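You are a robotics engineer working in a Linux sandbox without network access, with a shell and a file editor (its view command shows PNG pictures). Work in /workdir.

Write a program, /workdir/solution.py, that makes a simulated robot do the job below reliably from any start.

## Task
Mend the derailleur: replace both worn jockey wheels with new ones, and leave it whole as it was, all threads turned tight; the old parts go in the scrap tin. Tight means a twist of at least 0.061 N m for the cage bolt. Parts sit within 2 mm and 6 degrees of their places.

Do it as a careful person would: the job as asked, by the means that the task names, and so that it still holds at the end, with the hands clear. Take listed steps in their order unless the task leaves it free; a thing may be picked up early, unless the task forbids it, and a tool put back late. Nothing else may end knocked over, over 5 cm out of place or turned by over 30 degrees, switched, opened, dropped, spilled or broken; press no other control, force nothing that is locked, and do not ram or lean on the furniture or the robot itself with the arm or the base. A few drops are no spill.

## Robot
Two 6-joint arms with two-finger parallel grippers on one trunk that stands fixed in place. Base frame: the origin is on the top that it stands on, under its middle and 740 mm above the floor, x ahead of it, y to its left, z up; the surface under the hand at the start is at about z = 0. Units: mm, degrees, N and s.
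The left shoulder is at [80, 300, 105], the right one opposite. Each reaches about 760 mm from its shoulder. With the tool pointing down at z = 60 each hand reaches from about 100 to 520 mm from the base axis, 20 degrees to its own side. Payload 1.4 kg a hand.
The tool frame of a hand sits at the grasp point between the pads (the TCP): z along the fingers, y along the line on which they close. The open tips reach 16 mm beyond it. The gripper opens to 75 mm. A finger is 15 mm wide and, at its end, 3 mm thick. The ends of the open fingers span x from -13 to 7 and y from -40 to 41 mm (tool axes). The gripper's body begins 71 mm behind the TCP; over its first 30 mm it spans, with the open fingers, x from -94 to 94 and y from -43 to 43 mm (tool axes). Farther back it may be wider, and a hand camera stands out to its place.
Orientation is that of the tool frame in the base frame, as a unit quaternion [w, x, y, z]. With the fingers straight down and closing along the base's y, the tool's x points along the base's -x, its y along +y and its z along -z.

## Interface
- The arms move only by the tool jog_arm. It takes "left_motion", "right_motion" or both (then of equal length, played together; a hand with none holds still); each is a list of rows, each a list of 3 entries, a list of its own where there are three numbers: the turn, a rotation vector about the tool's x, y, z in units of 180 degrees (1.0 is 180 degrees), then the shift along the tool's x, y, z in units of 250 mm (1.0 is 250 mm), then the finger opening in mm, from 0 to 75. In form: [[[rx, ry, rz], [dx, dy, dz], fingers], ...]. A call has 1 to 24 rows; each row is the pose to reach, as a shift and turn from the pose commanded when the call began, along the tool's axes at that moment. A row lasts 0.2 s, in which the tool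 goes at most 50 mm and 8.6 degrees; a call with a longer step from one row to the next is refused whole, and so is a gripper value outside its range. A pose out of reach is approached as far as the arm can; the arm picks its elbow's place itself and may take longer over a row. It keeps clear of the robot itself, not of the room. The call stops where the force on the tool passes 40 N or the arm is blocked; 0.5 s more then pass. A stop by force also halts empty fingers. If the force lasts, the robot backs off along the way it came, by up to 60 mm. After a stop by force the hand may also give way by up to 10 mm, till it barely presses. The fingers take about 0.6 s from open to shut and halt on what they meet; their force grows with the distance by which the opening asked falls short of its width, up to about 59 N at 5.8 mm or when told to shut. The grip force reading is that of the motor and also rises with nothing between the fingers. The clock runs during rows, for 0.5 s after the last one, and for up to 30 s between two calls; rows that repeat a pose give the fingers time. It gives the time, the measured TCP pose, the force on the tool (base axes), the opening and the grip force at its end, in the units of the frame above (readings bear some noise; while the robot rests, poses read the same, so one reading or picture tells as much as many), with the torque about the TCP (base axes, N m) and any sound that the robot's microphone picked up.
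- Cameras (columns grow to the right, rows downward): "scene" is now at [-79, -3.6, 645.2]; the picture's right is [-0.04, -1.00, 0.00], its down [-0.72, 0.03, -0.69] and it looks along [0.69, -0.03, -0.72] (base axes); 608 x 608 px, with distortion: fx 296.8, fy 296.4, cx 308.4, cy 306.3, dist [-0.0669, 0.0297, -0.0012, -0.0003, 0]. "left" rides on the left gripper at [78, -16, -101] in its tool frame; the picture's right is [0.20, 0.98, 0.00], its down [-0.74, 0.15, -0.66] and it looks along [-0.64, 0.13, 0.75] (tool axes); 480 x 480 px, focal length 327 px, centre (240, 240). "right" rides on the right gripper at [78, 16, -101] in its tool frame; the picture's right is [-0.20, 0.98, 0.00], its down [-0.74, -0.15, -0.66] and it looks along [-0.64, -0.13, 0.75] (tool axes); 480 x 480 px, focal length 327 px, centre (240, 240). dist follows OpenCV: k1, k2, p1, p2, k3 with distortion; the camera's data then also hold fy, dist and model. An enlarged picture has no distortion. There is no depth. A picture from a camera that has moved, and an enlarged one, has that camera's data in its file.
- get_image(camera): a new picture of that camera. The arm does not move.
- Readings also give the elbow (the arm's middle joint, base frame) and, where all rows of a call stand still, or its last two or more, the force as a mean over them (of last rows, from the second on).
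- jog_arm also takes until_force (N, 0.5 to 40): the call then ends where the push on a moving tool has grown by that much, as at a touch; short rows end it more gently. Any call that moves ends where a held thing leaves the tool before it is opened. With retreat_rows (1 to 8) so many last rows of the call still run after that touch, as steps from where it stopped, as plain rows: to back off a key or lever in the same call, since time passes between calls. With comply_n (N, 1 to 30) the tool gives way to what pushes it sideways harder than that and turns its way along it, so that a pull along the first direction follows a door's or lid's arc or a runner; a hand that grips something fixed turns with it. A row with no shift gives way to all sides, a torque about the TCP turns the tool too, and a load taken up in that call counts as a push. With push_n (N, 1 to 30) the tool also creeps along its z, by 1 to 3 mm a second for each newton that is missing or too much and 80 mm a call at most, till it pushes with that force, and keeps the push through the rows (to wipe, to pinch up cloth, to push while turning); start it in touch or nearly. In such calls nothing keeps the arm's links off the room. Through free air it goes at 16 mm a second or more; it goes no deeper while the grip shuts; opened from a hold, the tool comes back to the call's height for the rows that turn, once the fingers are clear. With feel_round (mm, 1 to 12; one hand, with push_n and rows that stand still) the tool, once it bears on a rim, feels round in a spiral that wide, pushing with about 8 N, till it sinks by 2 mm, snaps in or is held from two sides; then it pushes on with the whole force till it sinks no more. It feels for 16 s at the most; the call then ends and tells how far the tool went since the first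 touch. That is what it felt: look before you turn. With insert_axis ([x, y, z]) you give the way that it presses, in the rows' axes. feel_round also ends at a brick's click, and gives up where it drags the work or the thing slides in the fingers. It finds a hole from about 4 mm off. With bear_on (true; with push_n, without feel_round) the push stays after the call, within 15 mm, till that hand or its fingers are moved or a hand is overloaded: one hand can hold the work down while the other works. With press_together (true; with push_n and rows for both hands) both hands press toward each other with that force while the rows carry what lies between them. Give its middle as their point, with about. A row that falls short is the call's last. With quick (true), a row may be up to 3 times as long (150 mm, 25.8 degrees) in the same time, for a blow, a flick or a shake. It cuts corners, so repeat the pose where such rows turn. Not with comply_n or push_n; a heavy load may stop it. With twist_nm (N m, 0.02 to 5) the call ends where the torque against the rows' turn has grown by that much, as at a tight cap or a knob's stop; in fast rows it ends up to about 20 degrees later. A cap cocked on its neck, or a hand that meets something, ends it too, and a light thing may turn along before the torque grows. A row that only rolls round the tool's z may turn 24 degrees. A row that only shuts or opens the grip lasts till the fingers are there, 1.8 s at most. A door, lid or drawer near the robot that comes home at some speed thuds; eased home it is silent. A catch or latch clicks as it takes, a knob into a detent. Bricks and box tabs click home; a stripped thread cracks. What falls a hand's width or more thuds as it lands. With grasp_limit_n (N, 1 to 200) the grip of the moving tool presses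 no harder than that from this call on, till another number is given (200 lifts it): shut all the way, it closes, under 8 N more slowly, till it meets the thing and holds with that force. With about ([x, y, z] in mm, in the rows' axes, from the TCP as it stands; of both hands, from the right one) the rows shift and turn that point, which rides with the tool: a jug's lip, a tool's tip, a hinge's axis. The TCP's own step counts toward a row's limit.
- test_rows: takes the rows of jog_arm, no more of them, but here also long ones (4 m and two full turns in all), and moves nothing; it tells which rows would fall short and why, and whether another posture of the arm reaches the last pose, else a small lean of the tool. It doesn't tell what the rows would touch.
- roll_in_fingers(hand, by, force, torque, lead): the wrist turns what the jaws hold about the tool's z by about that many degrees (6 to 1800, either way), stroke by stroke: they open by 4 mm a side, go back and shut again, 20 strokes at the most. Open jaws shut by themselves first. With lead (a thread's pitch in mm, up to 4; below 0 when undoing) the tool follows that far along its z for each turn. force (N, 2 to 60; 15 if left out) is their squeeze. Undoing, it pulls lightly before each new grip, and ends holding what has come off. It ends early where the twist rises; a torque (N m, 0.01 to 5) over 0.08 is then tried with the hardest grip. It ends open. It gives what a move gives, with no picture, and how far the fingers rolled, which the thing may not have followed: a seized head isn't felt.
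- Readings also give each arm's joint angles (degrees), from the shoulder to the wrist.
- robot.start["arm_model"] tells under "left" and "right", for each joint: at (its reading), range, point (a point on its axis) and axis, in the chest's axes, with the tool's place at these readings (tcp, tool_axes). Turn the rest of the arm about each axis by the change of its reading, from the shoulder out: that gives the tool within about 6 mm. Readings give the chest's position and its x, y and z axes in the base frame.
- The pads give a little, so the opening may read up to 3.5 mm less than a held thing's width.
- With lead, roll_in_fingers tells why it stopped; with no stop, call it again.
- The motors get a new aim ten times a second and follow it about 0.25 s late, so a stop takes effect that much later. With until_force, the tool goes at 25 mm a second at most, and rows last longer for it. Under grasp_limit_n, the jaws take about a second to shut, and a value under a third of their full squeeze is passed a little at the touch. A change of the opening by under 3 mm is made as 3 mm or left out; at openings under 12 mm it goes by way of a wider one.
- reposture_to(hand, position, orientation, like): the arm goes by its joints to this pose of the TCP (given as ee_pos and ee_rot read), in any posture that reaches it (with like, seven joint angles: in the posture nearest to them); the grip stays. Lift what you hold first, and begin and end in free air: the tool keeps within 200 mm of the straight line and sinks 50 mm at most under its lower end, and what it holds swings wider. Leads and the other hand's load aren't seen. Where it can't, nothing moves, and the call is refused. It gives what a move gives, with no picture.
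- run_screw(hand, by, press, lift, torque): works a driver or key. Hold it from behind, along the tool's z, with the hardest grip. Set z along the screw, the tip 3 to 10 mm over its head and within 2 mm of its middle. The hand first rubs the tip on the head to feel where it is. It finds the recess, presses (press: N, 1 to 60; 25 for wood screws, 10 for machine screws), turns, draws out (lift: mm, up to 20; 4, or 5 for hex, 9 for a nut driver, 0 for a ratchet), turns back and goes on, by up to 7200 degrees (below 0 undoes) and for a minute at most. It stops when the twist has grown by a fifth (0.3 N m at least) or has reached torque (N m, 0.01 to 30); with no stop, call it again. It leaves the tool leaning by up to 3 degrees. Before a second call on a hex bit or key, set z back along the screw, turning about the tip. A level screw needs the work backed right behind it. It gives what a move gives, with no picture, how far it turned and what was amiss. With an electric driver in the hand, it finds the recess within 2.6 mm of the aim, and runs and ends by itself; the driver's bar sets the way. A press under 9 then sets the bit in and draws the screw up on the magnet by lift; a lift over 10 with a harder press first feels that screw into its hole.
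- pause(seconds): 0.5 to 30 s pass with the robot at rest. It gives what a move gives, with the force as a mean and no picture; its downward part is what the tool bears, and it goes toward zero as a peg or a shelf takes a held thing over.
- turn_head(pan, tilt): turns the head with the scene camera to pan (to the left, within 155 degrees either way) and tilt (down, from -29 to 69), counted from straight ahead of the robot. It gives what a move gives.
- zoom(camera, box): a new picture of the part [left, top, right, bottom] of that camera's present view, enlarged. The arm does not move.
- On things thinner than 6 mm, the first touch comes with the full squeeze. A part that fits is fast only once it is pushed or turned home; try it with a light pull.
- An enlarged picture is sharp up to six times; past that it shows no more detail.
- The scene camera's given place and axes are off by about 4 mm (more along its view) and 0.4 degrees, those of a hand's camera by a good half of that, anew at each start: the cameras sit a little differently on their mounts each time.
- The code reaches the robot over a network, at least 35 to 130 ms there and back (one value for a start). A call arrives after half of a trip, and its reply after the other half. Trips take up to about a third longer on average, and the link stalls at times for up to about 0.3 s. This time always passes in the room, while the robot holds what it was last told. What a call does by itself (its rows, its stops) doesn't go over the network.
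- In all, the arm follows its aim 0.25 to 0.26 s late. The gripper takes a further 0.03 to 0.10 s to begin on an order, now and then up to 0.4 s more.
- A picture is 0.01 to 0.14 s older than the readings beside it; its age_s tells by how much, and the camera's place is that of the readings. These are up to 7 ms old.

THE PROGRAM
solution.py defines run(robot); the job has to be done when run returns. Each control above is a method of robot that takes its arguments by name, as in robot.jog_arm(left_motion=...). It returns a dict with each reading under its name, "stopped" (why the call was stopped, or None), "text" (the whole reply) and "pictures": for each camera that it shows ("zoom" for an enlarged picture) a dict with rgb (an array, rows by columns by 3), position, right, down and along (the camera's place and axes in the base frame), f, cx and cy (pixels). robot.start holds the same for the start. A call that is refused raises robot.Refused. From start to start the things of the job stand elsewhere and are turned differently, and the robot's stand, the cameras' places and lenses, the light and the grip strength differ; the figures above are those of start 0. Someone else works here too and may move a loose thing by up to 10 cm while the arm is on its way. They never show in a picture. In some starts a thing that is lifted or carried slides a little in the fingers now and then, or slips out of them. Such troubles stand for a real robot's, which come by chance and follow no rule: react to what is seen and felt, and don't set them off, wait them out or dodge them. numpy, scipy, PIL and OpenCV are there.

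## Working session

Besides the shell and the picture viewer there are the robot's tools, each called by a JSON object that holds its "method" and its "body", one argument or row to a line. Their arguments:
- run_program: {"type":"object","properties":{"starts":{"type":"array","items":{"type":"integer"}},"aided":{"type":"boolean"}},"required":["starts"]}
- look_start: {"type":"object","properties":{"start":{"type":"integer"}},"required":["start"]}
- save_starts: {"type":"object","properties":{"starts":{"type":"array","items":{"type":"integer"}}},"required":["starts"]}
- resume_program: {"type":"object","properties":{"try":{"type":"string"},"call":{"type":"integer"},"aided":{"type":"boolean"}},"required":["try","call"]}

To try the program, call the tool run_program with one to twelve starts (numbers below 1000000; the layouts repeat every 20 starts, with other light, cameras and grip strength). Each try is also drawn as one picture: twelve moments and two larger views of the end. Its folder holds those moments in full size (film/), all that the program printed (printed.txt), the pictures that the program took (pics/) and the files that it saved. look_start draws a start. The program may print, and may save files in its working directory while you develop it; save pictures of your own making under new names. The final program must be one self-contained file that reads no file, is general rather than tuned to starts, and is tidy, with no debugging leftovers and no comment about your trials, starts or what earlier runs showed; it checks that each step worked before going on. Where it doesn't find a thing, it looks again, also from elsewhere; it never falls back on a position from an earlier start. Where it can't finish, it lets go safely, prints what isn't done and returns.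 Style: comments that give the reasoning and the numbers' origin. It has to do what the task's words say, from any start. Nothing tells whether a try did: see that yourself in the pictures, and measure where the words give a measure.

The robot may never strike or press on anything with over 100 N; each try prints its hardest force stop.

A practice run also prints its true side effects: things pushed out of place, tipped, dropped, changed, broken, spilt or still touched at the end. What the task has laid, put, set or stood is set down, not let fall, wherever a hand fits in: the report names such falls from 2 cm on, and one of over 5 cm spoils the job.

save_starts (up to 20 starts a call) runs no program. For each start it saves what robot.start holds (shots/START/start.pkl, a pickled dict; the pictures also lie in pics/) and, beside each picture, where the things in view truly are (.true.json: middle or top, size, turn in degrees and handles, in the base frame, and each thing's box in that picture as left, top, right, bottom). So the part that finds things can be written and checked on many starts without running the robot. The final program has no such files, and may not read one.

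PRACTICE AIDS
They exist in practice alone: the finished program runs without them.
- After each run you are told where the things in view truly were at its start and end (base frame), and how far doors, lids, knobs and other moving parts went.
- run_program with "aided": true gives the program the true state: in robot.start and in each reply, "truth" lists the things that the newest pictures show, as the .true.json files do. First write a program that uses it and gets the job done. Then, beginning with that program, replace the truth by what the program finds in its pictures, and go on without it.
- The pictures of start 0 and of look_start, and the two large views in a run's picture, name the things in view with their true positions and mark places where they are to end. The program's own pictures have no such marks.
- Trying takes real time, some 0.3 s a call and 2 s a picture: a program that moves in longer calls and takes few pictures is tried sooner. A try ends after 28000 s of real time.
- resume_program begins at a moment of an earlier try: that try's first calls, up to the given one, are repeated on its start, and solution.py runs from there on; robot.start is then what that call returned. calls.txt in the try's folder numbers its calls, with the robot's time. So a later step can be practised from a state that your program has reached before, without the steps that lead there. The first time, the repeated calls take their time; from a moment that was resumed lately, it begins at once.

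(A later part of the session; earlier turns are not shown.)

```bash
cd /workdir/dev; cat p4_hand.py
```

```text
# ----------------------------------------------------------------------------------------------
# Moving.
# ----------------------------------------------------------------------------------------------
class Trouble(Exception):
    """A step that could not be done."""


class Lost(Trouble):
    """A part is not where it should be."""

    def __init__(self, part, how):
        super().__init__("the %s %s" % (part.name, how))
        self.part = part


CLEAR_Z = 76.0  # over the loosened bolts, which at 68 mm are the highest things but the driver


def camera_of(picture):
    axes = np.array([picture["right"], picture["down"], picture["along"]]).T
    return Pose(picture["position"], turn(turn_of(axes)))


def tips_at(place, z, yaw):
    """The tool's pose with the fingertips over a place, at a height, pointing straight down."""
    return Pose((place[0], place[1], z + TIP_Z), pointing_down(yaw))


class Hand:
    """One arm, steered by where its camera shows it to be rather than by where it reads."""

    # Degrees by which each link trails its motor (play in the gears) and, with sliding friction
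    # added, its command.  Both lie against the way that the joint last went.
    PLAY = vec(0.14, 0.02, 0.01, 0.04, 0.03, 0.06)
    TRAIL = vec(0.3, 0.62, 0.45, 0.3, 0.28, 0.28)

    def __init__(self, robot, side, bench):
        self.robot, self.side, self.bench = robot, side, bench
        self.arm = Arm(robot.start, side)
        self.mount = nominal_mount(side)
        self.q, self.heading = self.arm.at.copy(), np.zeros(6)
        self.read(robot.start)
        self.opening, self.mat_ratio = 75.0, None
        self.load, self.grip = None, None  # the part in the fingers, and its pose in the tool frame
        # The commanded pose is never read out; it is followed by adding up the rows, from the
        # first reading on.  doubt is its variance in each joint.
        self.command, self.doubt, self.trail = self.reading, np.full(6, 0.15 ** 2), self.TRAIL
        # Kalman state: true minus read joint angles (degrees), the error of the board's pose as
        # this arm's foot has it, and the error of the tool's pose on the wrist.
        self.state = np.zeros(18)
        self.spread = block_diag(np.diag(vec(2, 2, 3, 4, 2, 3) ** 2), np.eye(6), spread_of(0.4, 0.2))
        self.seen_at = None

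    # -- where the hand is ----------------------------------------------------------------------
    def forget_board(self):
        """The board's pose is new from the head's camera, and only as good as that."""
        self.state[6:12], self.spread[6:12], self.spread[:, 6:12], self.seen_at = 0, 0, 0, None
        self.spread[6:12, 6:12] = spread_of((10, 10, 1.5), 0.8)

    def read(self, reply):
        w, x, y, z = reply[self.side + "_ee_rot"]
        self.q = np.array(reply[self.side + "_joint angles"])[Arm.JOINTS]
        self.take_reading(Pose(reply[self.side + "_ee_pos"], Rotation.from_quat([x, y, z, w]).as_matrix()))
        self.width = reply[self.side + "_width"]
        self.twist = reply[self.side + "_wrist_torque"][2]
        self.force = np.array(reply[self.side + "_contact_force"])  # DEV
        self.reply = reply  # DEV

    def take_reading(self, pose):
        """The pose reads finer than the joint angles do, so they are worked back from it."""
        self.reading = pose
        self.q = self.joints_at(pose, self.q) - self.PLAY * self.heading

    def joints_at(self, pose, seed):
        q = self.arm.inverse(pose, seed)
        return seed if q is None else q

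    def command_q(self):
        return self.joints_at(self.command, self.q)

    def pose_at(self, q, state):
        board, wrist = self.bench.board.stepped(state[6:12]), Pose().stepped(state[12:])
        return board.inverse() @ self.arm.forward(q + state[:6])[0] @ wrist

    @property
    def pose(self):
        """The tool's true pose in the board frame."""
        return self.pose_at(self.q, self.state)

    @property
    def point(self):
        """The point that is steered, in the tool frame: the load's origin, else between the fingertips."""
        return self.grip.p if self.load else vec(0, 0, TIP_Z)

    @property
    def place(self):
        return self.pose(self.point)

    def at(self, place, yaw):
        """The tool's pose that has the steered point at a place, and the load level."""
        axes = pointing_down(yaw)
        if self.load:
            axes = turn(np.cross(axes @ self.grip.R[:, 2], (0, 0, 1))) @ axes
        return Pose(place - axes @ self.point, axes)

    def joints_for(self, pose, seed=None):
        """The readings at which the tool truly has a pose; None where the arm cannot take it.

        Far out and high up the wrist's pitch runs out.  The tool then leans about the steered point.
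        """
        board, wrist = self.bench.board.stepped(self.state[6:12]), Pose().stepped(self.state[12:])
        goal, seed = board @ pose @ wrist.inverse(), (self.q if seed is None else seed) + self.state[:6]
        outward = -about_z(self.arm.bearing(goal.p)) @ self.arm.axes[PITCH]

        def leaning(degrees):
            axes = turn(np.radians(degrees) * outward) @ goal.R
            q = self.arm.inverse(Pose(goal(self.point) - axes @ self.point, axes), seed)
            within = q is not None and q[PITCH] - self.state[PITCH] < self.arm.range[PITCH, 1] - 1.3  # room for lead and nudges
            return q - self.state[:6] if within else None

        q, least, most = leaning(0), 0.0, 24.0
        if q is None:
            q = leaning(most)
            while q is not None and most - least > 0.1:
                halfway = leaning((least + most) / 2)
                q, least, most = (q, (least + most) / 2, most) if halfway is None else (halfway, least, (least + most) / 2)
        return q if q is not None and self.arm.margin(q) > 0.7 else None

    def lean(self, pose):
        """Degrees by which the tool must lean to be at a pose; 90 where it cannot be there."""
        q = self.joints_for(pose, self.arm.aimed_at(self.bench.board @ pose))
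        return 90.0 if q is None else np.degrees(norm(pose.step_to(self.pose_at(q, self.state))[3:]))

    def picture(self, box_=None):
        if box_ is None:
            picture = self.robot.get_image(camera=self.side)["pictures"][self.side]
        else:
            picture = self.robot.zoom(camera=self.side, box=box_)["pictures"]["zoom"]
        # The arm creeps on after a call; the picture's data hold the newest reading.
        self.take_reading(camera_of(picture) @ nominal_mount(self.side).inverse())
        return picture

    def view_of(self, picture):
        view = View(picture, self.pose @ self.mount, self.mat_ratio)
        view.hide_fingers(self.pose, self.width)
        return view

    def zoom(self, point, half=20.0):
        """An enlarged view of what lies within half mm of a point."""
        local = (self.pose @ self.mount).inverse()(point)
        reach = float(np.clip(half * HAND_F / local[2], 40, 240))  # six times is as sharp as it gets
        u, v = np.clip(240 + HAND_F * local[:2] / local[2], reach, 480 - reach)
        return self.view_of(self.picture([round(edge) for edge in (u - reach, v - reach, u + reach, v + reach)]))

    def look(self):
        """Takes a picture, finds the hand's pose over the board in it and learns from that."""
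        view = self.view_of(self.picture())
        # Which way the play lies is not sure, and the arm bends otherwise as it goes along.
        moved = np.abs(self.q - self.seen_at).max() if self.seen_at is not None else 0.0
        self.spread[:6, :6] += np.diag((0.5 * self.PLAY + 0.04 + 0.001 * min(moved, 60)) ** 2)
        guess = view.camera
        slopes = np.array([guess.step_to(self.pose_at(self.q, self.state + 1e-4 * unit) @ self.mount) / 1e-4
                           for unit in np.eye(len(self.state))]).T
        spread = slopes @ self.spread @ slopes.T
        solids, others = self.bench.landmarks()
        for lost in ([True] if self.seen_at is None else [False, True]):
            view.camera = guess
            fit = find_camera(view, solids, others, spread * (4 if lost else 1), lost)
            change = guess.step_to(fit.pose)
            # A fit more than about seven spreads from the guess has caught on the wrong edges.
            if (fit.agreeing >= (60 if lost else 25) and fit.share > 0.55
                    and change @ np.linalg.solve(spread, change) < (200 if lost else 50)):
                self.state += self.spread @ slopes.T @ np.linalg.solve(spread, change)
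                self.spread = np.linalg.inv(np.linalg.inv(self.spread) + slopes.T @ fit.information @ slopes)
                self.seen_at, self.mat_ratio = self.q.copy(), view.mat_ratio
                note_look(self, view, fit, guess, change @ np.linalg.solve(spread, change))  # DEV
                return view
        note_look(self, view, fit, guess, -change @ np.linalg.solve(spread, change))  # DEV
        return None

    # -- moving it ------------------------------------------------------------------------------
    def send(self, commands, opening=None, **options):
        """Plays commanded poses as rows; the reason for a stop, if there was one."""
        self.opening = self.opening if opening is None else float(opening)
        for first in range(0, len(commands), 24):
            batch, back = commands[first:first + 24], self.command.inverse()
            rows = [[list(turn_of(row.R) / np.pi), list(row.p / 250), self.opening] for row in (back @ c for c in batch)]
            reply = self.robot.jog_arm(**{self.side + "_motion": rows}, **options)
            note_send(self, batch, options, reply)  # DEV
            self.read(reply)
            self.command = batch[-1]
            stopped = reply["stopped"] or ("out of reach" if "out of reach" in reply["text"] else None)
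            if stopped:
                self.forget_command()
            if self.load and self.width < self.load.kind.width / 2:
                raise self.loses("slipped out of the fingers")
            if stopped:
                return stopped
        return None

    def loses(self, how):
        part, self.load = self.load, None
        part.pose = self.pose @ self.grip
        return Lost(part, how)

    def forget_command(self):
        """After a stop the command lies somewhere near where the arm rests."""
        self.command, self.doubt = self.reading, np.full(6, 1.0)

    def drive(self, goals, opening=None, urge=0.0, rest=True, quick=False):
        """Takes the joints through goals, one to a row, each joint led by its friction.

        With rest, the lead is taken back at the end: a joint that is left at the brink of sliding
        creeps on at every jolt.  Before quick rows the fingers get a row of their own.
        """
        q, last, commands = self.q, self.command, [self.command] if quick else []
        lead, heading = self.command_q() - self.q, self.heading
        for goal in goals:
            going = np.abs(goal - q) > 0.03  # a joint with next to nothing to do keeps its command
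            heading = np.where(going, np.sign(goal - q), heading)
            lead = np.where(going, (self.trail + urge) * heading, lead)
            q = np.where(going, goal, q)
            command = self.arm.forward(q + lead)[0]
            step = last.step_to(command)
            parts = int(max(norm(step[:3]) / 48, np.degrees(norm(step[3:])) / 8.4) / (3 if quick else 1)) + 1  # a row's limits
            commands += [last.stepped(step * (k + 1) / parts) for k in range(parts)]
            last = command
        self.heading = heading
        commands += [last, last, self.arm.forward(q)[0]] if rest else [last]
        return self.send(commands, opening, **({"quick": True} if quick else {}))

    def follow(self, poses, opening=None, **manner):
        """Takes the tool through true poses, one to a row."""
        goals = [self.q]
        for pose in poses:
            goals.append(self.joints_for(pose, goals[-1]))
            if goals[-1] is None:
                raise Trouble("the %s hand cannot reach %s" % (self.side, np.round(pose.p)))
        return self.drive(goals[1:], opening, **manner)

    def line(self, goal, speed=150.0):
        """Poses on the straight way to a goal, at a speed in mm/s; a row lasts 0.2 s."""
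        start = self.pose
        step = start.step_to(goal)
        count = int(max(norm(step[:3]) / (0.2 * speed), np.degrees(norm(step[3:])) / 7)) + 1
        return [start.stepped(step * (k + 1) / count) for k in range(count)]

    def glide(self, poses, opening=None):
        """A move through free air; how far the joints fall short tells of their command and friction."""
        before, start = self.q, ([self.pose] + poses)[-2]
        step = start.step_to(poses[-1])
        if norm(step[:3]) > 3:  # the soft arm overshoots unless it is eased to its stop
            poses = poses[:-1] + [start.stepped(step * share) for share in (0.6, 0.9, 1.0)]
        stopped = self.follow(poses, opening)
        if not stopped:
            scatter = self.doubt + 0.2 ** 2  # a joint that slides lands some 0.2 degrees at random
            slid = np.abs(self.q - before) > 0.5
            short = slid * np.clip(self.joints_for(poses[-1]) - self.q, -3 * scatter ** 0.5, 3 * scatter ** 0.5)
            gain = slid * self.doubt / scatter
            self.command = self.arm.forward(self.command_q() - gain * short)[0]
            self.doubt = (1 - gain) * self.doubt + 0.02 ** 2
            self.trail = np.clip(self.trail + 0.1 * (1 - gain) * short * self.heading, 0.5 * self.TRAIL, 2.5 * self.TRAIL)
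        return stopped

    def move(self, goal, speed=150.0, opening=None):
        return self.glide(self.line(goal, speed), opening)

    def levers(self):
        """How far the steered point goes for a degree of each joint."""
        return np.array([self.pose_at(self.q + 0.01 * unit, self.state)(self.point) - self.place for unit in np.eye(6)]).T / 0.01

    def settle(self, goal, across, heights, turned=3.0, tries=5):
        """Nudges the hand till the steered point stands within heights over its goal, and within across
        of the line on which dip would take it there; turned is the heading's tolerance.

        Joints stick and jump, so each way is left to one joint: the height to the shoulder, and the two
        level ways to the wrist, whose levers are the shortest.  A joint that stuck is urged on harder.
        """
        urge = np.zeros(6)
        for _ in range(tries):
            levers, miss, change = self.levers(), goal(self.point) - self.place, np.zeros(6)
            change[[SHOULDER, PITCH, SWING]] = np.linalg.solve(levers[:, [SHOULDER, PITCH, SWING]], miss)
            change[SHOULDER] += np.mean(heights) / levers[2, SHOULDER]
            change[ROLL] = wrap(goal.yaw - self.pose.yaw) * np.sign(self.arm.axes[ROLL, 2])
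            off = np.abs(change) * np.linalg.norm(levers, axis=0)
            aside = norm(off[[PITCH, SWING]]) > across
            change *= [0, not heights[0] < -miss[2] < heights[1], 0, aside and off[PITCH] > across / 2,
                       aside and off[SWING] > across / 2, abs(change[ROLL]) > turned]
            note_settle(self, miss, change, urge)  # DEV
            if not change.any():
                return True
            before, whole = self.q, self.joints_for(goal.shifted(z=np.mean(heights)))
            if whole is None or np.abs(whole - before - change)[:ROLL].max() > 1.2 or self.arm.margin(before + change) < 0.6:
                self.move(goal.shifted(z=np.mean(heights)), 30)
            else:
                self.drive([before + change], urge=urge)
            urge = np.where(np.abs(self.q - before) < 0.4 * np.abs(change), urge + 0.08, 0.0)
        return False

    def dip(self, z, rest=False):
        """Takes the steered point to a height by the shoulder alone, at 10 mm/s.  The fingertips are
        about level with the shoulder, so they go nearly straight up and down."""
        change = np.eye(6)[SHOULDER] * (z - self.place[2]) / self.levers()[2, SHOULDER]
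        count = int(abs(z - self.place[2]) / 2) + 1
        return self.drive([self.q + change * (k + 1) / count for k in range(count)], rest=rest)

    def fingers(self, opening, **options):
        return self.send([self.command] * 2, opening, **options)

    def swing(self, place, heights, yaws, opening):
        """Sets the fingers, then turns the upright tool about a place while its tips go from one height to another.

        The TCP is 44 mm off the last joint's axis, so the whole arm takes part and has to be eased.
        """
        shares = (1 - np.cos(np.linspace(0, np.pi, int(abs(yaws[1] - yaws[0]) / 16) + 3)[1:])) / 2
        poses = [tips_at(place, np.interp(share, (0, 1), heights), np.interp(share, (0, 1), yaws)) for share in shares]
        stopped = self.follow(poses, opening, rest=opening > 0, quick=True)
        if stopped:
            raise Trouble("the %s hand was stopped in a stroke (%s)" % (self.side, stopped))

    def route(self, corners, goal, turning):
        """Poses along level stretches through corners to a goal; turning is the part of the way, as
        two shares of it, over which the wrist's roll changes."""
        start = self.pose
        corners = np.array([start.p, *corners, goal.p])
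        lengths = np.r_[0, np.cumsum(np.linalg.norm(np.diff(corners, axis=0), axis=1) + 1e-6)]
        # The roll is counted from the arm's bearing, so it never goes the way round past its stop.
        first, last = (wrap(pose.yaw - self.bearing(pose.p)) for pose in (start, goal))
        poses, count = [], int(max(lengths[-1] / 22, abs(last - first) / 6 / (turning[1] - turning[0]))) + 1
        for share in np.arange(1, count + 1) / count:
            place = vec(*[np.interp(share * lengths[-1], lengths, column) for column in corners.T])
            yaw = self.bearing(place) + np.interp(share, turning, (first, last))
            poses.append(Pose(place, about_z(yaw - goal.yaw) @ goal.R))
        return poses

    def bearing(self, place):
        return self.arm.bearing(self.bench.board(place)) - self.bench.board.yaw

    def way_to(self, goal, opening):
        """The plainest way over the board that keeps 20 mm from the tall things, or else the least crowded."""
        (x0, y0, z0), (x1, y1, z1), outline = self.pose.p, goal.p, hand_outline(opening)
        ways = [[], [(x0, y1)], [(x1, y0)], [(-70, y0), (-70, y1)]]
        ways += [[(x0, y0 + aside), (-70, y0 + aside), (-70, y1)] for aside in (-30, 30)]
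        ways += [[(-70, y0), (-70, y1 + aside), (x1, y1 + aside)] for aside in (-30, 30)]
        best = (np.inf, None)
        for way in ways:
            for turning in ((0, 1), (0, 0.4), (0.6, 1)):
                poses = self.route([(*corner, max(z0, z1)) for corner in way], goal, turning)
                rooms = np.array([room_between(pose(outline), self.bench.tall()) for pose in poses])
                crowding = (np.maximum(0, 20 - rooms) ** 2).sum()
                if crowding == 0:
                    return poses
                best = min(best, (crowding + len(poses), poses), key=lambda pair: pair[0])
        return best[1]

    def travel(self, goal, opening=None):
        """Up over all that lies on the board, across and round the driver, and down to a goal."""
        here = self.pose
        height = CLEAR_Z + max(TIP_Z, self.point[2] + (4 if self.load and self.load.kind is not BOLT else 0))
        if norm(here.p[:2] - goal.p[:2]) < 8 and abs(wrap(here.yaw - goal.yaw)) < 10:
            stopped = self.move(goal, 60, opening)
        else:
            stopped = here.p[2] < height - 3 and self.move(here.shifted(z=height - here.p[2]), 80)
            above = goal.shifted(z=max(0.0, height - goal.p[2]))
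            stopped = stopped or self.glide(self.way_to(above, max(self.width, opening or 0)), opening)
            if not stopped and above.p[2] > goal.p[2]:
                stopped = self.move(goal, 70)
        if stopped:
            raise Trouble("the %s hand was stopped on its way (%s)" % (self.side, stopped))
```

```bash
cd /workdir/dev; cat p5_bench.py p6_job.py
```

```text
# ----------------------------------------------------------------------------------------------
# What stands where.
# ----------------------------------------------------------------------------------------------
def level(place, z, yaw=0.0):
    return Pose((place[0], place[1], z), about_z(yaw))


# Heights of the parts' origins when they are home.
WHEEL_Z, PLATE_Z, BOLT_Z = 50.0, 58.0, 50.0


class Bench:
    """The board's pose in the base frame, and all that is on it in the board frame."""

    def __init__(self, robot):
        self.robot, self.board, self.tin = robot, None, None
        self.posts = [post.copy() for post in POSTS]
        ends = ("right", "left")
        self.bolts = [Part(end + " cage bolt", BOLT, level(post, BOLT_Z)) for end, post in zip(ends, POSTS)]
        self.worn = [Part(end + " worn wheel", WORN, level(post, WHEEL_Z)) for end, post in zip(ends, POSTS)]
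        self.new = [Part(end + " new wheel", NEW, level(peg, PEG_TOP + 4)) for end, peg in zip(ends, PEGS)]
        self.plate = Part("cage plate", PLATE, level(np.mean(POSTS, 0), PLATE_Z))
        self.parts = [*self.bolts, *self.worn, *self.new, self.plate]
        self.hands = [Hand(robot, side, self) for side in ("right", "left")]

    def hulls(self, but=()):
        """Stand-ins for the loose parts, wherever they lie or are held."""
        held = {hand.load: hand.pose @ hand.grip for hand in self.hands if hand.load}
        return [solid for part in self.parts if part not in but for solid in placed(part.kind.hull, held.get(part, part.pose))]

    def landmarks(self):
        """The solids that a camera finds itself by, and those that may hide them."""
        return FIXTURES + DERAILLEUR, DRIVER + self.hulls() + (placed(TIN_HULL, self.tin) if self.tin else [])

    def tall(self):
        return DRIVER + BEHIND

    def obstacles(self, but=()):
        return FIXTURES[1:] + DERAILLEUR + DRIVER + BEHIND + placed(TIN_WALLS, self.tin) + self.hulls(but)

    def scene_view(self):
        """The head's view of the board, with the camera in the board frame; None if it is not seen."""
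        whole = self.robot.zoom(camera="scene", box=[0, 0, 608, 608])["pictures"]["zoom"]
        view = View(whole, camera_of(whole))
        fit = find_board(view)
        note_fit("board", view, fit)  # DEV
        if fit.agreeing < 200 or fit.share < 0.5:
            return None
        # The board lies flat; the fit's height and tilt are the camera's errors.
        board = level(view.on_level(view.project(fit.pose.p), 0.0)[0], 0.0, fit.pose.yaw)
        if self.board is None or norm(board.p - self.board.p) > 8 or abs(wrap(board.yaw - self.board.yaw)) > 2:
            self.board = board
            for hand in self.hands:
                hand.forget_board()
        view.camera = fit.pose.inverse() @ view.camera
        return view

    def survey(self):
        """Finds the board, turning the head if it must."""
        view = self.scene_view()
        for pan, tilt in ((0, 50), (30, 50), (-30, 50), (0, 35), (0, 65)):
            if view is None:
                self.robot.turn_head(pan=pan, tilt=tilt)
                view = self.scene_view()
        if view is None:
            raise Trouble("the job board is not to be seen")
        return view

    def see_tin(self, view):
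        fit = find_tin(view, FIXTURES[1:] + DERAILLEUR + DRIVER + self.hulls())
        note_fit("tin", view, fit)  # DEV
        if fit.agreeing >= 40 and fit.share > 0.55:
            self.tin = level(fit.pose.p, MAT_Z, fit.pose.yaw)
            return True
        return False

    def tin_stays(self, view):
        """False where a hand's view shows that the tin has left its place."""
        fit = find_part(view, TIN, self.tin, spread_of((3, 3, 0.3), (0.1, 0.1, 2)),
                        FIXTURES + DERAILLEUR + DRIVER + self.hulls(), (-3, 0, 3), 8, WOOD)
        note_fit("tin from hand", view, fit, self.tin)  # DEV
        if fit.agreeing >= 60 and fit.share > 0.7:
            self.tin = level(fit.pose.p, MAT_Z, fit.pose.yaw)
        return fit.expected < 40 or fit.share > 0.45


# ----------------------------------------------------------------------------------------------
# Handling parts.
# ----------------------------------------------------------------------------------------------
def up(z):
    return vec(0, 0, z)


OVER_TIN = MAT_Z + TIN_HEIGHT + 12  # a hand comes no lower before it has looked where the tin is
TOO_DEAR = 5.0                      # of the costs that approach gives: about degrees of lean


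@dataclass
class Seat:
    """Where a part is to go; rise is how much higher it stands when it lands beside its hole or pin."""
    pose: Pose
    rise: float = 0.0


class Handling:
    """Takes parts from place to place, with whichever hand suits."""

    def __init__(self, robot):
        self.robot, self.bench, self.working = robot, Bench(robot), None
        self.hands = self.bench.hands

    # -- getting about --------------------------------------------------------------------------
    def park(self, hand):
        """Beside the board's end, out of the other arm's way and of the head's view."""
        place = vec(220, 340 if hand.side == "left" else -340, 140)
        hand.travel(self.bench.board.inverse() @ Pose(place, pointing_down(0)))

    def use(self, hand):
        """Only one hand is over the board at a time; it first learns how its readings err there."""
        if self.working not in (None, hand):
            self.park(self.working)
        self.working = hand
        if hand.seen_at is None:
            seen, side = 0, 1 if hand.side == "left" else -1
            for x, y, roll in ((-70, 70, 0), (-50, 40, 50), (-90, 110, -30), (-40, 120, 0), (-90, 0, 30)):
                place = vec(x, side * y, 100)
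                hand.travel(hand.at(place, hand.bearing(place) - side * roll))
                seen += hand.look() is not None
                if seen == 2:
                    return
            raise Trouble("the %s hand's camera does not find the board" % hand.side)

    def look(self, hand):
        """A look that must succeed: where it fails, the hand rises a little and looks again."""
        for _ in range(3):
            view = hand.look()
            if view:
                return view
            hand.move(hand.pose.shifted(z=12), 60)
        raise Trouble("the %s hand lost sight of the board" % hand.side)

    def find_tin(self):
        if self.working:
            self.park(self.working)
        if not self.bench.see_tin(self.bench.survey()):
            raise Trouble("the scrap tin is not to be seen")

    def hover(self, hand, place, yaw, opening=None):
        """Brings the steered point to a place, or as near above it as is safe from a tin that was moved."""
        hand.travel(hand.at(vec(*place[:2], max(place[2], OVER_TIN)), yaw), opening)
        view = self.look(hand)
        if place[2] < OVER_TIN and not self.bench.tin_stays(view):
            self.find_tin()
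            raise Trouble("the scrap tin has been moved")

    # -- choosing a hand and its heading --------------------------------------------------------
    def approach(self, hand, part, pose, lift=6.0, sides=(-90, 90)):
        """The cost of having a hand on a part at a pose, and the best heading for it.  A round part is
        taken any way; the plate is taken across its bar, with the hand turned to one of two sides."""
        kind, bearing, obstacles = part.kind, hand.bearing(pose.p), self.bench.obstacles(but=[part])
        if kind is PLATE:
            yaws = [pose.yaw + side for side in sides if abs(wrap(pose.yaw + side - bearing)) < 112]
        else:
            yaws = bearing + np.arange(-100, 101, 10)
        best, outline = (np.inf, 0.0), hand_outline(kind.opening)
        for yaw in yaws:
            tool = tips_at(pose.p, pose.p[2] + kind.tips, yaw)
            room, headroom = (room_between(tool(outline), solids) for solids in (obstacles, self.bench.tall()))
            cost = (hand.lean(tool.shifted(z=lift)) + 0.2 * max(0, 5 - room) + 2 * max(0, -room)
                    + 0.03 * max(0, 30 - headroom) + abs(wrap(yaw - bearing)) / 150)
            best = min(best, (cost, wrap(yaw)))
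        return best

    def choose(self, part, seats):
        """The cheapest way of taking a part to one of some seats: cost, hand, seat and two headings."""
        ways = []
        for hand in [hand for hand in self.hands if hand.load is part] or self.hands:
            sides = (-90, 90) if part.kind is PLATE else (0,)  # one side for both ends: it is not turned round
            if hand.load:
                sides = [wrap(hand.pose.yaw - (hand.pose @ hand.grip).yaw)]
            for side in sides:
                cost, yaw = (0.0, None) if hand.load else self.approach(hand, part, part.pose, sides=[side])
                for seat in seats:
                    cost_there, yaw_there = self.approach(hand, part, seat.pose, seat.rise + 2, [side])
                    ways.append((cost + cost_there, hand, seat, yaw, yaw_there))
        way = min(ways, key=lambda way: way[0] + 0.4 * (way[1] is not self.working))
        say("choose", part.name, np.array([w[0] for w in ways]), way[1].side, way[2].pose.p, way[3:])  # DEV
        return way

    def spots(self, part, taker=None):
        """A few bare places on the mat to lay a wheel or the plate, between the arms and in a taker's reach."""
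        obstacles, outline = self.bench.obstacles(but=[part]), np.vstack([solid.outline for solid in part.kind.hull])
        outline = np.c_[outline, np.full(len(outline), 8.0)]
        poses = [level((x, y), MAT_Z + 4, yaw) for x in range(-105, 60, 15) for y in range(-225, 230, 15) for yaw in (0, 90)
                 if part.kind is PLATE or yaw == 0]
        poses.sort(key=lambda pose: norm(self.bench.board(pose.p)[:2] - (240, 0)))
        bare = (pose for pose in poses if (np.abs(pose(outline)[:, :2]) < MAT_HALF).all()
                and room_between(pose(outline), obstacles) > 10)
        return [Seat(pose) for pose in itertools.islice(
            (pose for pose in bare if taker is None or self.approach(taker, part, pose)[0] < TOO_DEAR / 2), 6)]

    # -- seeing parts ---------------------------------------------------------------------------
    def see(self, hand, part, wide):
        """Finds a lying part again, within wide mm of where it was and at the same height."""
        kind, bolts = part.kind, [solid for bolt in self.bench.bolts for solid in placed(BOLT.hull, bolt.pose)]
        view = hand.zoom(part.pose.p, kind.radius + 8)
        fit = find_part(view, kind.shape, part.pose, spread_of((wide / 2, wide / 2, 0.3), (0.7, 0.7, 4)), bolts, kind.turns, wide)
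        note_fit(part.name, view, fit, part.pose)  # DEV
        if fit.share < 0.4:
            raise Lost(part, "is not where it was")
        part.pose = fit.pose

    def see_load(self, hand):
        """Finds how the load sits in the fingers now: it can slide and swing between the pads."""
        kind = hand.load.kind
        view = hand.zoom(hand.place + up(kind.top / 2), kind.radius + 8)
        tool, best = hand.pose, Fit(None)
        axes = block_diag(tool.R, tool.R)
        for wide in (None, 2.5, 8):
            if best.share < 0.75:
                fit = find_part(view, kind.shape, tool @ hand.grip, axes @ kind.slide @ axes.T, wide=wide)
                best = max(best, fit, key=lambda fit: fit.agreeing)
        note_fit("held " + hand.load.name, view, best if best.pose else fit, tool @ hand.grip)  # DEV
        if best.share > 0.4:
            hand.grip = tool.inverse() @ best.pose

    def see_post(self, hand, index):
        guess = level(self.bench.posts[index], POST_TOP)
        view = hand.zoom(guess.p, 14)
        fit = find_part(view, POST, guess, spread_of((1.5, 1.5, 0.01), 0.01), wide=3)
        note_fit("post %d" % index, view, fit, guess)  # DEV
        if fit.share < 0.5:
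            raise Trouble("a post of the cage is not bare")
        self.bench.posts[index] = fit.pose.p[:2]

    # -- taking and putting ---------------------------------------------------------------------
    def take(self, hand, part, yaw):
        kind = part.kind
        clear = kind.top - kind.tips + 2

        def spot(rise):
            return part.pose.p + up(max(kind.tips, MAT_Z - part.pose.p[2]) + rise)

        def over(rise):
            return hand.at(spot(rise), yaw + wrap(part.pose.yaw + 90 - yaw, 180) if kind is PLATE else yaw)

        self.hover(hand, spot(clear + 6), yaw, kind.opening)
        if self.shows_well(part):
            self.see(hand, part, 9)
        hand.move(over(clear), 40)
        hand.settle(over(clear), 1.2, (-2, 2))
        hand.move(over(0), 25)
        hand.settle(over(0), 1.0, (-0.9, 0.9), 1.5)
        hand.fingers(0, grasp_limit_n=kind.squeeze)
        if abs(hand.width - kind.width) > 2.5:
            show(hand, "bad width")  # DEV
            hand.fingers(kind.opening)
            raise Lost(part, "is not between the fingers")
        self.hold(hand, part)
        hand.move(hand.pose.shifted(z=13), 20)

    def shows_well(self, part):
        """Bolts stand in known holes, and a worn wheel on the cage is black on black."""
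        return part.kind is not BOLT and not (part.kind is WORN and part.pose.p[2] > WHEEL_Z - 2)

    def hold(self, hand, part):
        """Notes how a part sits in the shut fingers, while it still lies at a known height."""
        hand.look()
        if part.kind in (NEW, PLATE):
            self.see(hand, part, 3)
        hand.load, hand.grip = part, hand.pose.inverse() @ part.pose
        if part.kind is BOLT:
            hand.grip.p[1] = 0.0  # the pads have centred it
        show(hand, "holds %s %s" % (part.name, hand.grip.p))  # DEV

    def heading(self, hand, seat, yaw):
        """The heading near yaw at which the load lies as its seat does."""
        if hand.load.kind is not PLATE:
            return yaw
        return yaw + wrap(seat.pose.yaw - (hand.at(seat.pose.p, yaw) @ hand.grip).yaw, 180)

    def insert(self, hand, seat, yaw):
        """Lowers the load onto its pin or into its hole.

        Sight and arm are good to some 0.6 mm, about the play that there is, and the wrist is too soft to
        rub the load along the rim.  So it is set down lightly, and lifted to a spot nearby till it sinks.
        """
        rim, enough = seat.pose.p + up(seat.rise), min(2.0, 0.6 * seat.rise)

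        def over(aim, rise=0.0):
            return hand.at(rim + np.r_[aim, rise], self.heading(hand, seat, yaw))

        for radius, count in ((0, 3), (0.7, 5), (0, 2), (1.3, 8), (0.7, 5), (2.0, 12)):
            hand.move(over((0, 0), hand.load.kind.hover), 40)
            hand.look()
            self.see_load(hand)
            hand.move(over((0, 0), 2.5), 25)
            hand.settle(over((0, 0)), 1.0, (1, 4), 0.6)
            hand.look()
            landings = []
            for aim in ring(0, 0, radius, count):
                hand.settle(over(aim), 0.5, (1, 4), 0.4 if hand.load.kind is PLATE else 3, 3)
                hand.dip(rim[2] - enough - 2)
                say("   hop", hand.load.name, aim, hand.place - rim, "F %.0f t %.0f" % (hand.force[2], hand.reply["time"]))  # DEV
                if rim[2] - hand.place[2] > enough:
                    hand.follow(hand.line(over(hand.place[:2] - rim[:2], -seat.rise - 1.5), 12))
                    hand.look()
                    say("  home", hand.load.name, hand.place - seat.pose.p)  # DEV
                    if hand.place[2] - seat.pose.p[2] < min(3.0, 0.45 * seat.rise):
                        return
                    landings.append(hand.place[2] - rim[2])
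                    hand.move(over(aim, 2.5), 15)
                else:
                    landings.append(hand.place[2] - rim[2])
                    hand.dip(rim[2] + 2.5, rest=True)
            # A load that lands on the rim gives by about 0.4 mm; anything much else means that it has slid.
            if abs(np.median(landings) + 0.4) > 1:
                hand.grip.p[2] += np.median(landings) + 0.4
        raise Trouble("the %s does not go into its place" % hand.load.name)

    def put(self, hand, seat, yaw):
        part = hand.load
        self.hover(hand, seat.pose.p + up(seat.rise + part.kind.hover), self.heading(hand, seat, yaw))
        if seat.rise:
            self.insert(hand, seat, yaw)
        else:
            self.see_load(hand)
            near = hand.at(seat.pose.p + up(5), self.heading(hand, seat, yaw))
            hand.move(near, 50)
            hand.settle(near, 1.5, (-2, 2))
            hand.move(near.shifted(z=-6.5), 20)

    def release(self, hand, seat):
        part, pose = hand.load, hand.pose @ hand.grip
        hand.load, part.pose = None, level(pose.p, seat.pose.p[2], pose.yaw)
        hand.fingers(part.kind.width + 11)
        hand.move(hand.pose.shifted(z=part.kind.top - part.kind.tips + 10), 40)
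        if part.kind is not BOLT:
            hand.look()
            self.see(hand, part, 4)
            if norm(part.pose.p - seat.pose.p) > (3 if seat.rise else 10):
                raise Lost(part, "did not stay in its place")
        check(self, hand, part)  # DEV

    def carry(self, part, seats, posts=()):
        """Takes a part to the best of some seats, which a function gives; posts are looked at first."""
        if posts:
            self.lay_aside()  # a load would hide them
        cost, hand, seat, yaw, yaw_there = self.choose(part, seats())
        if cost > TOO_DEAR and part.kind is not BOLT:  # no one hand can do it all: the mat is the go-between
            taker = min(self.hands, key=lambda hand: min(self.approach(hand, part, seat.pose)[0] for seat in seats()))
            self.move_part(part, self.spots(part, taker))
            cost, hand, seat, yaw, yaw_there = self.choose(part, seats())
        if posts:
            self.use(hand)
            self.hover(hand, vec(*seat.pose.p[:2], POST_TOP + 14), yaw_there, NEW.opening)
            for index in posts:
                self.see_post(hand, index)
        self.move_part(part, seats())

    def move_part(self, part, seats):
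        cost, hand, seat, yaw, yaw_there = self.choose(part, seats) if seats else (np.inf,) + (None,) * 4
        if cost > 3 * TOO_DEAR:
            raise Trouble("no hand can take the %s to its place" % part.name)
        self.use(hand)
        if hand.load is None:
            self.take(hand, part, yaw)
        self.put(hand, seat, yaw_there)
        self.release(hand, seat)

    def lay_aside(self):
        """Frees the hands: a bolt goes to its hole in the holder, anything else onto the mat."""
        for part in [hand.load for hand in self.hands if hand.load]:
            self.move_part(part, self.holder_seats(part) if part.kind is BOLT else self.spots(part))

    def holder_seats(self, bolt):
        return [Seat(level(HOLES[self.bench.bolts.index(bolt)], HOLDER_TOP - 8), 8)]
```

```bash
cd /workdir/dev; cat p7_job.py devhooks.py full.py lg.sh
```

```text
# ----------------------------------------------------------------------------------------------
# The job.  The bolts need so little twist that the fingers turn them by their heads.
# ----------------------------------------------------------------------------------------------
LEAD = 0.8 / 360  # an M5 thread's rise in mm for each degree
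THREAD = 2200.0   # degrees from tight to free: 4.9 mm of thread are in the post
TIGHT = 0.061     # N m, from the task


class Job(Handling):
    def __init__(self, robot):
        super().__init__(robot)
        self.out = [0.0, 0.0]   # degrees by which each bolt is undone
        self.twists = [[], []]  # what the wrist read while each bolt still ran freely

    def prepare(self):
        for hand in self.hands:
            fit = find_mount(self.robot.start["pictures"][hand.side], hand.side, self.robot.start[hand.side + "_width"])
            say("mount", hand.side, fit.agreeing, round(fit.share, 2), fit.pose.p - hand.mount.p)  # DEV
            hand.mount = fit.pose
        self.bench.survey()
        for hand in self.hands:
            self.park(hand)
        self.find_tin()
        for hand in reversed(self.hands):
            self.use(hand)

    def make_room(self):
        """Where the tin leaves no room for a finger beside the bolts' holder, it is pushed a little way off."""
        tin = self.bench.tin
        hole = min(tin.inverse()(np.c_[HOLES, (0, 0)])[:, :2], key=lambda hole: (np.abs(hole) - TIN_HALF).max())
        gap, axis = max((abs(hole[axis]) - TIN_HALF[axis], axis) for axis in (0, 1))
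        if gap < 15:  # an open finger reaches 13 mm from the bolt
            outward = tin.R[:, axis] * np.sign(hole[axis])
            start = vec(*(tin.p + (TIN_HALF[axis] + 14) * outward)[:2], HOLDER_TOP + 3.5)
            square = tin.yaw + 90 * (1 - axis)  # the shut fingers push with the back of one of them
            hand, yaw = min(((hand, hand.bearing(start) + wrap(square - hand.bearing(start), 180)) for hand in self.hands),
                            key=lambda way: way[0].lean(way[0].at(start, way[1])))
            self.use(hand)
            self.hover(hand, start, yaw, 0)
            hand.move(hand.at(start, yaw), 30)
            hand.settle(hand.at(start, yaw), 2, (-1, 1))
            hand.move(hand.at(start - (10 + 21 - gap) * outward, yaw), 15)  # 10 mm till it touches
            self.find_tin()

    # -- the bolts ------------------------------------------------------------------------------
    def sweep(self, hand, place):
        """The widest range of headings, up to half a turn, over which a hand stands upright on a place."""
        yaws, best, run = hand.bearing(np.r_[place, 0]) + np.arange(-110, 111, 10), [0], []
        for yaw in yaws:
            run = run + [yaw] if hand.lean(tips_at(place, PLATE_Z + 8, yaw)) < 2.5 else []
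            best = max(best, run, key=len)
        middle, half = (best[0] + best[-1]) / 2, min(90.0, max(0.0, (best[-1] - best[0]) / 2 - 5))
        return middle - half, middle + half

    def bolt_hand(self, index):
        """The hand that turns a bolt in the fewest strokes, of those that reach its hole in the holder,
        and the two headings of its strokes."""
        ways, bolt = [], self.bench.bolts[index]
        for hand in [hand for hand in self.hands if hand.load is bolt] or self.hands:
            low, high = self.sweep(hand, self.bench.posts[index])
            cost = self.approach(hand, bolt, self.holder_seats(bolt)[0].pose, 10)[0]
            ways.append((cost - (high - low) / 40 + 0.5 * (hand is not self.working), hand, low, high))
        say("bolt hand", [(w[1].side, np.array([w[0], *w[2:]])) for w in ways])  # DEV
        return min(ways, key=lambda way: way[0])[1:]

    def see_hole(self, hand, index):
        """Where one of the plate's holes seems to be, if the plate lies on the posts as it should."""
        guess, hole = level(self.bench.plate.pose.p, PLATE_Z, self.bench.plate.pose.yaw), vec(0, 72 * index - 36, 0)
        view = hand.zoom(guess(hole), 20)
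        fit = find_part(view, PLATE.shape, guess, spread_of((2, 2, 0.01), 0.01), self.bench.hulls(self.bench.parts[2:]), wide=5)
        note_fit("hole %d" % index, view, fit, guess)  # DEV
        if fit.share < 0.4:
            raise Trouble("the cage plate is not on its posts")
        return fit.pose(hole)

    def tips_on(self, out):
        """The fingertips' height on a bolt that is so many degrees out: on its head, clear of the plate."""
        return PLATE_Z + 2.0 + 0.75 * LEAD * np.clip(out, 0, THREAD)

    def strokes(self, index, way):
        """Turns a bolt out (1) or in (-1), stroke after stroke.  Yields the hand after each, still holding the head."""
        hand, low, high = self.bolt_hand(index)
        bolt, yaws = self.bench.bolts[index], (low, high)[::way]
        self.use(hand)
        if hand.load is None:
            self.hover(hand, vec(*self.bench.posts[index], PLATE_Z + 15), yaws[0], BOLT.opening)
            hand.fingers(BOLT.opening, grasp_limit_n=BOLT.squeeze)
            self.bench.posts[index] = self.see_hole(hand, index)[:2]
            hand.move(tips_at(self.bench.posts[index], self.tips_on(self.out[index]), yaws[0]), 30)
        for stroke in itertools.count():
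            place, heights = self.bench.posts[index], [self.tips_on(self.out[index] + k * way * (high - low)) for k in (0, 1)]
            if hand.load is None:
                hand.settle(tips_at(place, heights[0], yaws[0]), 1.5, (-0.9, 0.9), 8)
            hand.load = None
            hand.swing(place, (hand.place[2], heights[1]), yaws, 0)
            show(hand, "stroke %d %d" % (index, self.out[index]))  # DEV
            if abs(hand.width - BOLT.width) > 2.5:
                raise Trouble("the %s is not between the fingers" % bolt.name)
            self.out[index] += way * (high - low)
            bolt.pose = level(place, BOLT_Z + LEAD * np.clip(self.out[index], 0, THREAD))
            yield hand
            hand.swing(place, (heights[1], heights[1]), yaws[::-1], BOLT.opening)
            if stroke % 4 == 0 and hand.look():  # the derailleur gives way a little in its cradle
                self.bench.posts[index] = self.see_hole(hand, index)[:2]

    def turn_bolt(self, index, way, target):
        for hand in self.strokes(index, way):
            if way < 0:
                self.twists[index].append(hand.twist)
            if (self.out[index] - target) * way >= 0:
                return hand

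    def let_go(self, hand):
        hand.fingers(BOLT.opening)
        hand.move(hand.pose.shifted(z=12), 40)

    def ease(self, index):
        self.let_go(self.turn_bolt(index, 1, THREAD / 2))

    def unscrew(self, index):
        """Undoes a bolt and stands it in the holder.  It is free if the plate stays down when it is lifted."""
        bolt = self.bench.bolts[index]
        if bolt.pose.p[2] >= BOLT_Z and not any(hand.load for hand in self.hands):
            hand = self.turn_bolt(index, 1, THREAD + 200)
            self.hold(hand, bolt)
            before = self.see_hole(hand, index)
            hand.grip.p[0] = hand.pose.inverse()(vec(*before[:2], bolt.pose.p[2]))[0]
            hand.move(hand.pose.shifted(z=5), 15)
            hand.look()
            moved = norm(self.see_hole(hand, index) - before)
            say("lift test %.1f" % moved)  # DEV
            if moved > 2:
                hand.move(hand.pose.shifted(z=-5), 15)
                hand.load, self.out[index] = None, THREAD - 500
                self.let_go(hand)
                raise Trouble("the %s is not free yet" % bolt.name)
            hand.move(hand.pose.shifted(z=8), 20)
        self.move_part(bolt, self.holder_seats(bolt))

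    def start_bolt(self, index):
        """Sets a bolt into its hole and gives it half of its turns, which leave the plate free to shift."""
        bolt, (hand, low, high) = self.bench.bolts[index], self.bolt_hand(index)
        if bolt.pose.p[2] < BOLT_Z or hand.load:
            self.use(hand)
            if hand.load is None:
                self.take(hand, bolt, self.approach(hand, bolt, bolt.pose)[1])
                self.see_load(hand)
            self.hover(hand, vec(*self.bench.posts[index], PLATE_Z + 16), high)
            self.bench.posts[index] = self.see_hole(hand, index)[:2]
            mouth = BOLT_Z + LEAD * THREAD
            self.insert(hand, Seat(level(self.bench.posts[index], mouth), PLATE_Z - mouth), high)
            self.out[index], self.twists[index], bolt.pose = THREAD, [], level(self.bench.posts[index], mouth)
        self.let_go(self.turn_bolt(index, -1, THREAD / 2))

    def tighten(self, index):
        """Turns a bolt in till the fingers slip on its head.  The wrist's reading holds the joints' friction,
        so the twist is counted from what it read while the bolt ran freely, as a mean of three strokes."""
        last = []
        for hand in self.strokes(index, -1):
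            (self.twists[index] if self.out[index] > 300 else last).append(hand.twist)
            if len(last) >= 3 and np.mean(last[-3:]) - np.median(self.twists[index]) > TIGHT:
                say("tight", np.array(self.twists[index]), np.array(last))  # DEV
                self.let_go(hand)
                check(self, hand, self.bench.bolts[index])  # DEV
                return
            if self.out[index] < -THREAD:
                raise Trouble("the %s does not come tight" % self.bench.bolts[index].name)

    # -- the plate and the wheels ---------------------------------------------------------------
    def plate_off(self):
        self.carry(self.bench.plate, lambda: [Seat(level(RAILS, RAIL_TOP + 3))])

    def scrap(self, index):
        wheel, other = self.bench.worn[index], self.bench.worn[1 - index]

        def seats():
            places = [self.bench.tin(vec(x, 0, TIN_FLOOR + 4)) for x in (-26, 26)]
            return [Seat(Pose(place)) for place in places if norm(place - other.pose.p) > 30]

        if wheel.pose.p[2] > WHEEL_Z - 2:
            wheel.pose = level(self.bench.posts[index], WHEEL_Z)
        self.carry(wheel, seats)

    def fit_wheel(self, index):
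        self.carry(self.bench.new[index], lambda: [Seat(level(self.bench.posts[index], WHEEL_Z), 10)], [index])

    def plate_on(self):
        """Sets the plate on the posts.  An end that stands on its post instead of round it is 2 mm high,
        and so seems to lie in different places from two sides."""
        def seats():
            a, b = self.bench.posts
            return [Seat(level((a + b) / 2, PLATE_Z, np.degrees(np.arctan2(a[0] - b[0], b[1] - a[1]))), 2.0)]

        plate = self.bench.plate
        self.carry(plate, seats, [0, 1])
        hand, places, slants = self.working, [], []
        for yaw in self.sweep(hand, plate.pose.p[:2]):
            self.hover(hand, plate.pose.p + up(18), yaw, 75)
            places.append(np.array([self.see_hole(hand, index) for index in (0, 1)]))
            sights = (hand.pose @ hand.mount).p - places[-1]
            slants.append(sights / sights[:, 2:])
        apart = slants[0] - slants[1]
        heights = ((places[1] - places[0]) * apart).sum(1) / (apart ** 2).sum(1)
        say("plate heights", heights, places[0][:, :2].ravel(), places[1][:, :2].ravel(), np.ravel(self.bench.posts))  # DEV
        if heights.max() > 1.1:
            plate.pose = plate.pose.shifted(z=heights.mean())
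            self.plate_off()
            raise Trouble("the cage plate did not sit on its posts")

    def steps(self):
        """The first bolt stays half in while the other is worked, so that the plate is always held."""
        return [("finding the board", self.prepare),
                ("making room at the holder", self.make_room),
                ("easing the right cage bolt", self.ease, 0),
                ("taking out the left cage bolt", self.unscrew, 1),
                ("taking out the right cage bolt", self.unscrew, 0),
                ("taking off the cage plate", self.plate_off),
                ("scrapping the right worn wheel", self.scrap, 0),
                ("scrapping the left worn wheel", self.scrap, 1),
                ("fitting the right new wheel", self.fit_wheel, 0),
                ("fitting the left new wheel", self.fit_wheel, 1),
                ("putting the cage plate back", self.plate_on),
                ("starting the right cage bolt", self.start_bolt, 0),
                ("starting the left cage bolt", self.start_bolt, 1),
                ("tightening the left cage bolt", self.tighten, 1),
                ("tightening the right cage bolt", self.tighten, 0)]

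    def recover(self, trouble):
        """Gets the working hand clear, and finds a lost part again."""
        hand = self.working
        if hand:
            if hand.load is None:
                hand.fingers(min(75, hand.width + 12))
            hand.move(hand.pose.shifted(z=max(0.0, CLEAR_Z - hand.place[2])), 40)
        if isinstance(trouble, Lost):
            snapshot(self)  # DEV
            raise trouble  # DEV

    def attempt(self, step, *arguments):
        for _ in range(4):
            try:
                return step(*arguments)
            except (Trouble, self.robot.Refused) as trouble:
                say("TROUBLE", trouble, CALLS)  # DEV
                last = trouble
                self.recover(trouble)
        raise last

    def do(self, first=0):
        steps = self.steps()
        for number, (name, *step) in enumerate(steps):
            if number < first:  # DEV
                continue  # DEV
            say("STEP", number, name, CALLS)  # DEV
            checkpoint("%d" % number, self.robot, self)  # DEV
            try:
                self.attempt(*step)
            except (Trouble, self.robot.Refused) as trouble:
                print("Stopped: %s.  Not done: %s." % (trouble, "; ".join(name for name, *_ in steps[number:])))
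                break
        else:
            print("Both jockey wheels are replaced and both bolts are tight.")
        if self.working:
            self.lay_aside()
            self.park(self.working)

# ---- development hooks ----
import pickle, time as _time
np.set_printoptions(precision=2, suppress=True, linewidth=200)
LOOKS = []
VERBOSE = 0
def say(*a):
    with open('dev.txt', 'a') as f: print(*a, file=f)
def draw(view, fits, name):
    im = cv2.resize(view.rgb, None, fx=2, fy=2, interpolation=cv2.INTER_CUBIC)
    for fit in fits:
        if hasattr(fit, 'pixels'):
            for u, g in zip(fit.pixels, fit.agree):
                cv2.circle(im, tuple(int(v) for v in np.round((u * 2 + .5) * 16)), 22, (0, 255, 0) if g else (255, 0, 255), -1, cv2.LINE_AA, 4)
    cv2.imwrite(name, im[..., ::-1], [cv2.IMWRITE_JPEG_QUALITY, 90])
def note_look(hand, view, fit, guess, chi):
    n = len(LOOKS); tip = hand.mount.inverse()(vec(0, 0, TIP_Z))
    LOOKS.append(dict(rgb=cv2.imencode('.jpg', view.rgb, [cv2.IMWRITE_JPEG_QUALITY, 97])[1], side=hand.side, f=view.f, centre=view.centre, p=view.camera.p, R=view.camera.R, mp=hand.mount.p, mR=hand.mount.R, width=hand.width, q=hand.q, t=hand.reply['time'], info=fit.information, n=fit.agreeing, share=fit.share, heading=hand.heading.copy(), bp=hand.bench.board.p, bR=hand.bench.board.R))
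    if VERBOSE > 0 or chi < 0 or chi > 20: say('  look', n, hand.side, 't', hand.reply['time'], 'fit', fit.agreeing, round(fit.share, 2), 'tip', fit.pose(tip), 'surprise', fit.pose(tip) - guess(tip), 'yaw %.1f tilt %.1f' % (hand.pose.yaw, hand.pose.tilt), 'chi %.0f' % chi)
    if chi < 0 or chi > 20: draw(view, [fit], 'look%03d.jpg' % n)
def note_settle(hand, miss, change, urge):
    if VERBOSE > 1: say('    settle', -miss, 'change', change, 'urge', urge.max())
def show(hand, tag=''):
    r = hand.reply
    say(tag, hand.side[0], 't', r['time'], 'tip', hand.pose(vec(0, 0, TIP_Z)), 'yaw %.1f tilt %.1f' % (hand.pose.yaw, hand.pose.tilt), 'w', hand.width, 'grip', r[hand.side + '_gripper_force'], 'F', hand.force, 'T', r[hand.side + '_wrist_torque'], r['stopped'] or '', extra(r))
def extra(r):
    return ' | '.join(l for l in r['text'].split('\n') if not l.startswith(('left_', 'right_', 'time', 'chest', 'head', 'left joints', 'right joints')))
def truth(robot, *names, cam='scene', box=None):
    r = robot.get_image(camera=cam) if box is None else robot.zoom(camera=cam, box=box)
    for o in r.get('truth', []):
        if 'centre' in o and any(n in o['name'] for n in names): say('   truth', o['name'], o['centre'], o['yaw'], o['tilt'])
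SENDS = []
def note_send(hand, batch, options, reply):
    CALLS[1] = reply['time']; q0 = hand.q.copy(); c0 = hand.command_q(); cs = []; c = c0
    for b in batch: c = hand.joints_at(b, c); cs.append(c)
    hand.read(reply)
    SENDS.append(dict(side=hand.side, q0=q0, c0=c0, cs=np.array(cs), q1=hand.q.copy(), t=reply['time'], opt=options, w=hand.width, F=hand.force, T=reply[hand.side + '_wrist_torque'], stopped=reply['stopped']))
def save():
    pickle.dump(SENDS, open('sends.pkl', 'wb'))
    pickle.dump(LOOKS, open('looks.pkl', 'wb'))

CALLS = [0, 0]
class Counted:
    def __init__(self, robot): self._r = robot; self.start = robot.start; self.Refused = robot.Refused
    def __getattr__(self, name):
        f = getattr(self._r, name)
        def g(**k):
            r = f(**k); CALLS[0] += 1
            if 'truth' in r: self.truth = r['truth']
            return r
        return g
def checkpoint(name, robot, obj):
    class P(pickle.Pickler):
        def persistent_id(self, o):
            if o is robot: return 'robot'
            if isinstance(o, type) and globals().get(o.__name__) is o and o.__module__ == Pose.__module__: return o.__name__
            for k in ('NEW', 'WORN', 'PLATE', 'BOLT'):
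                if o is globals()[k]: return k
    with open('ck_%s.pkl' % name, 'wb') as f: P(f).dump((CALLS[0], obj))
    say('CHECKPOINT', name, 'call', CALLS[0])
def restore(path, robot):
    class U(pickle.Unpickler):
        def persistent_load(self, i): return robot if i == 'robot' else globals()[i]
    CALLS[0], obj = U(open(path, 'rb')).load()
    return obj
FITS = []
def note_fit(name, view, fit, guess=None):
    n = len(FITS)
    FITS.append(dict(name=name, rgb=cv2.imencode('.jpg', view.rgb, [cv2.IMWRITE_JPEG_QUALITY, 97])[1], f=view.f, centre=view.centre, cp=view.camera.p, cR=view.camera.R, hidden=np.packbits(view.hidden), ratio=view.mat_ratio, p=fit.pose.p, R=fit.pose.R, gp=guess and guess.p, gR=guess and guess.R))
    d = guess.step_to(fit.pose) if guess else np.zeros(6)
    say('  fit', n, name, fit.agreeing, round(fit.share, 2), fit.pose.p, 'yaw %.1f tilt %.1f' % (fit.pose.yaw, fit.pose.tilt), 'moved', d[:3], np.degrees(d[3:]))
    draw(view, [fit], 'fit%03d.jpg' % n)
def check(job, hand, part):
    r = job.robot.get_image(camera=hand.side); b = job.bench.board.p
    key = {id(NEW): 'red', id(WORN): 'worn', id(PLATE): 'plate', id(BOLT): 'bolt'}[id(part.kind)]
    say('DONE', part.name, part.pose.p, 't', hand.reply['time'], 'calls', CALLS[0], [(o['centre'], o['yaw'], o['tilt']) for o in r.get('truth', []) if 'centre' in o and key in o['name']])
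_save0 = save
def save():
    _save0(); pickle.dump(FITS, open('fits.pkl', 'wb'))

def snapshot(job):
    r = job.robot.zoom(camera='scene', box=[150, 200, 470, 520])
    say('   snapshot', [(o['name'], o.get('centre'), o.get('yaw'), o.get('tilt')) for o in r.get('truth', [])])
    if job.working: job.robot.get_image(camera=job.working.side)
def run(robot):
    robot = Counted(robot)
    try: Job(robot).do()
    finally: save()
#!/bin/bash
sed 's/np.float64//g' /workdir/runs/$1/dev.txt | grep -v "^CHECKPOINT\|^bolt hand" | cut -c1-${2:-200}
```

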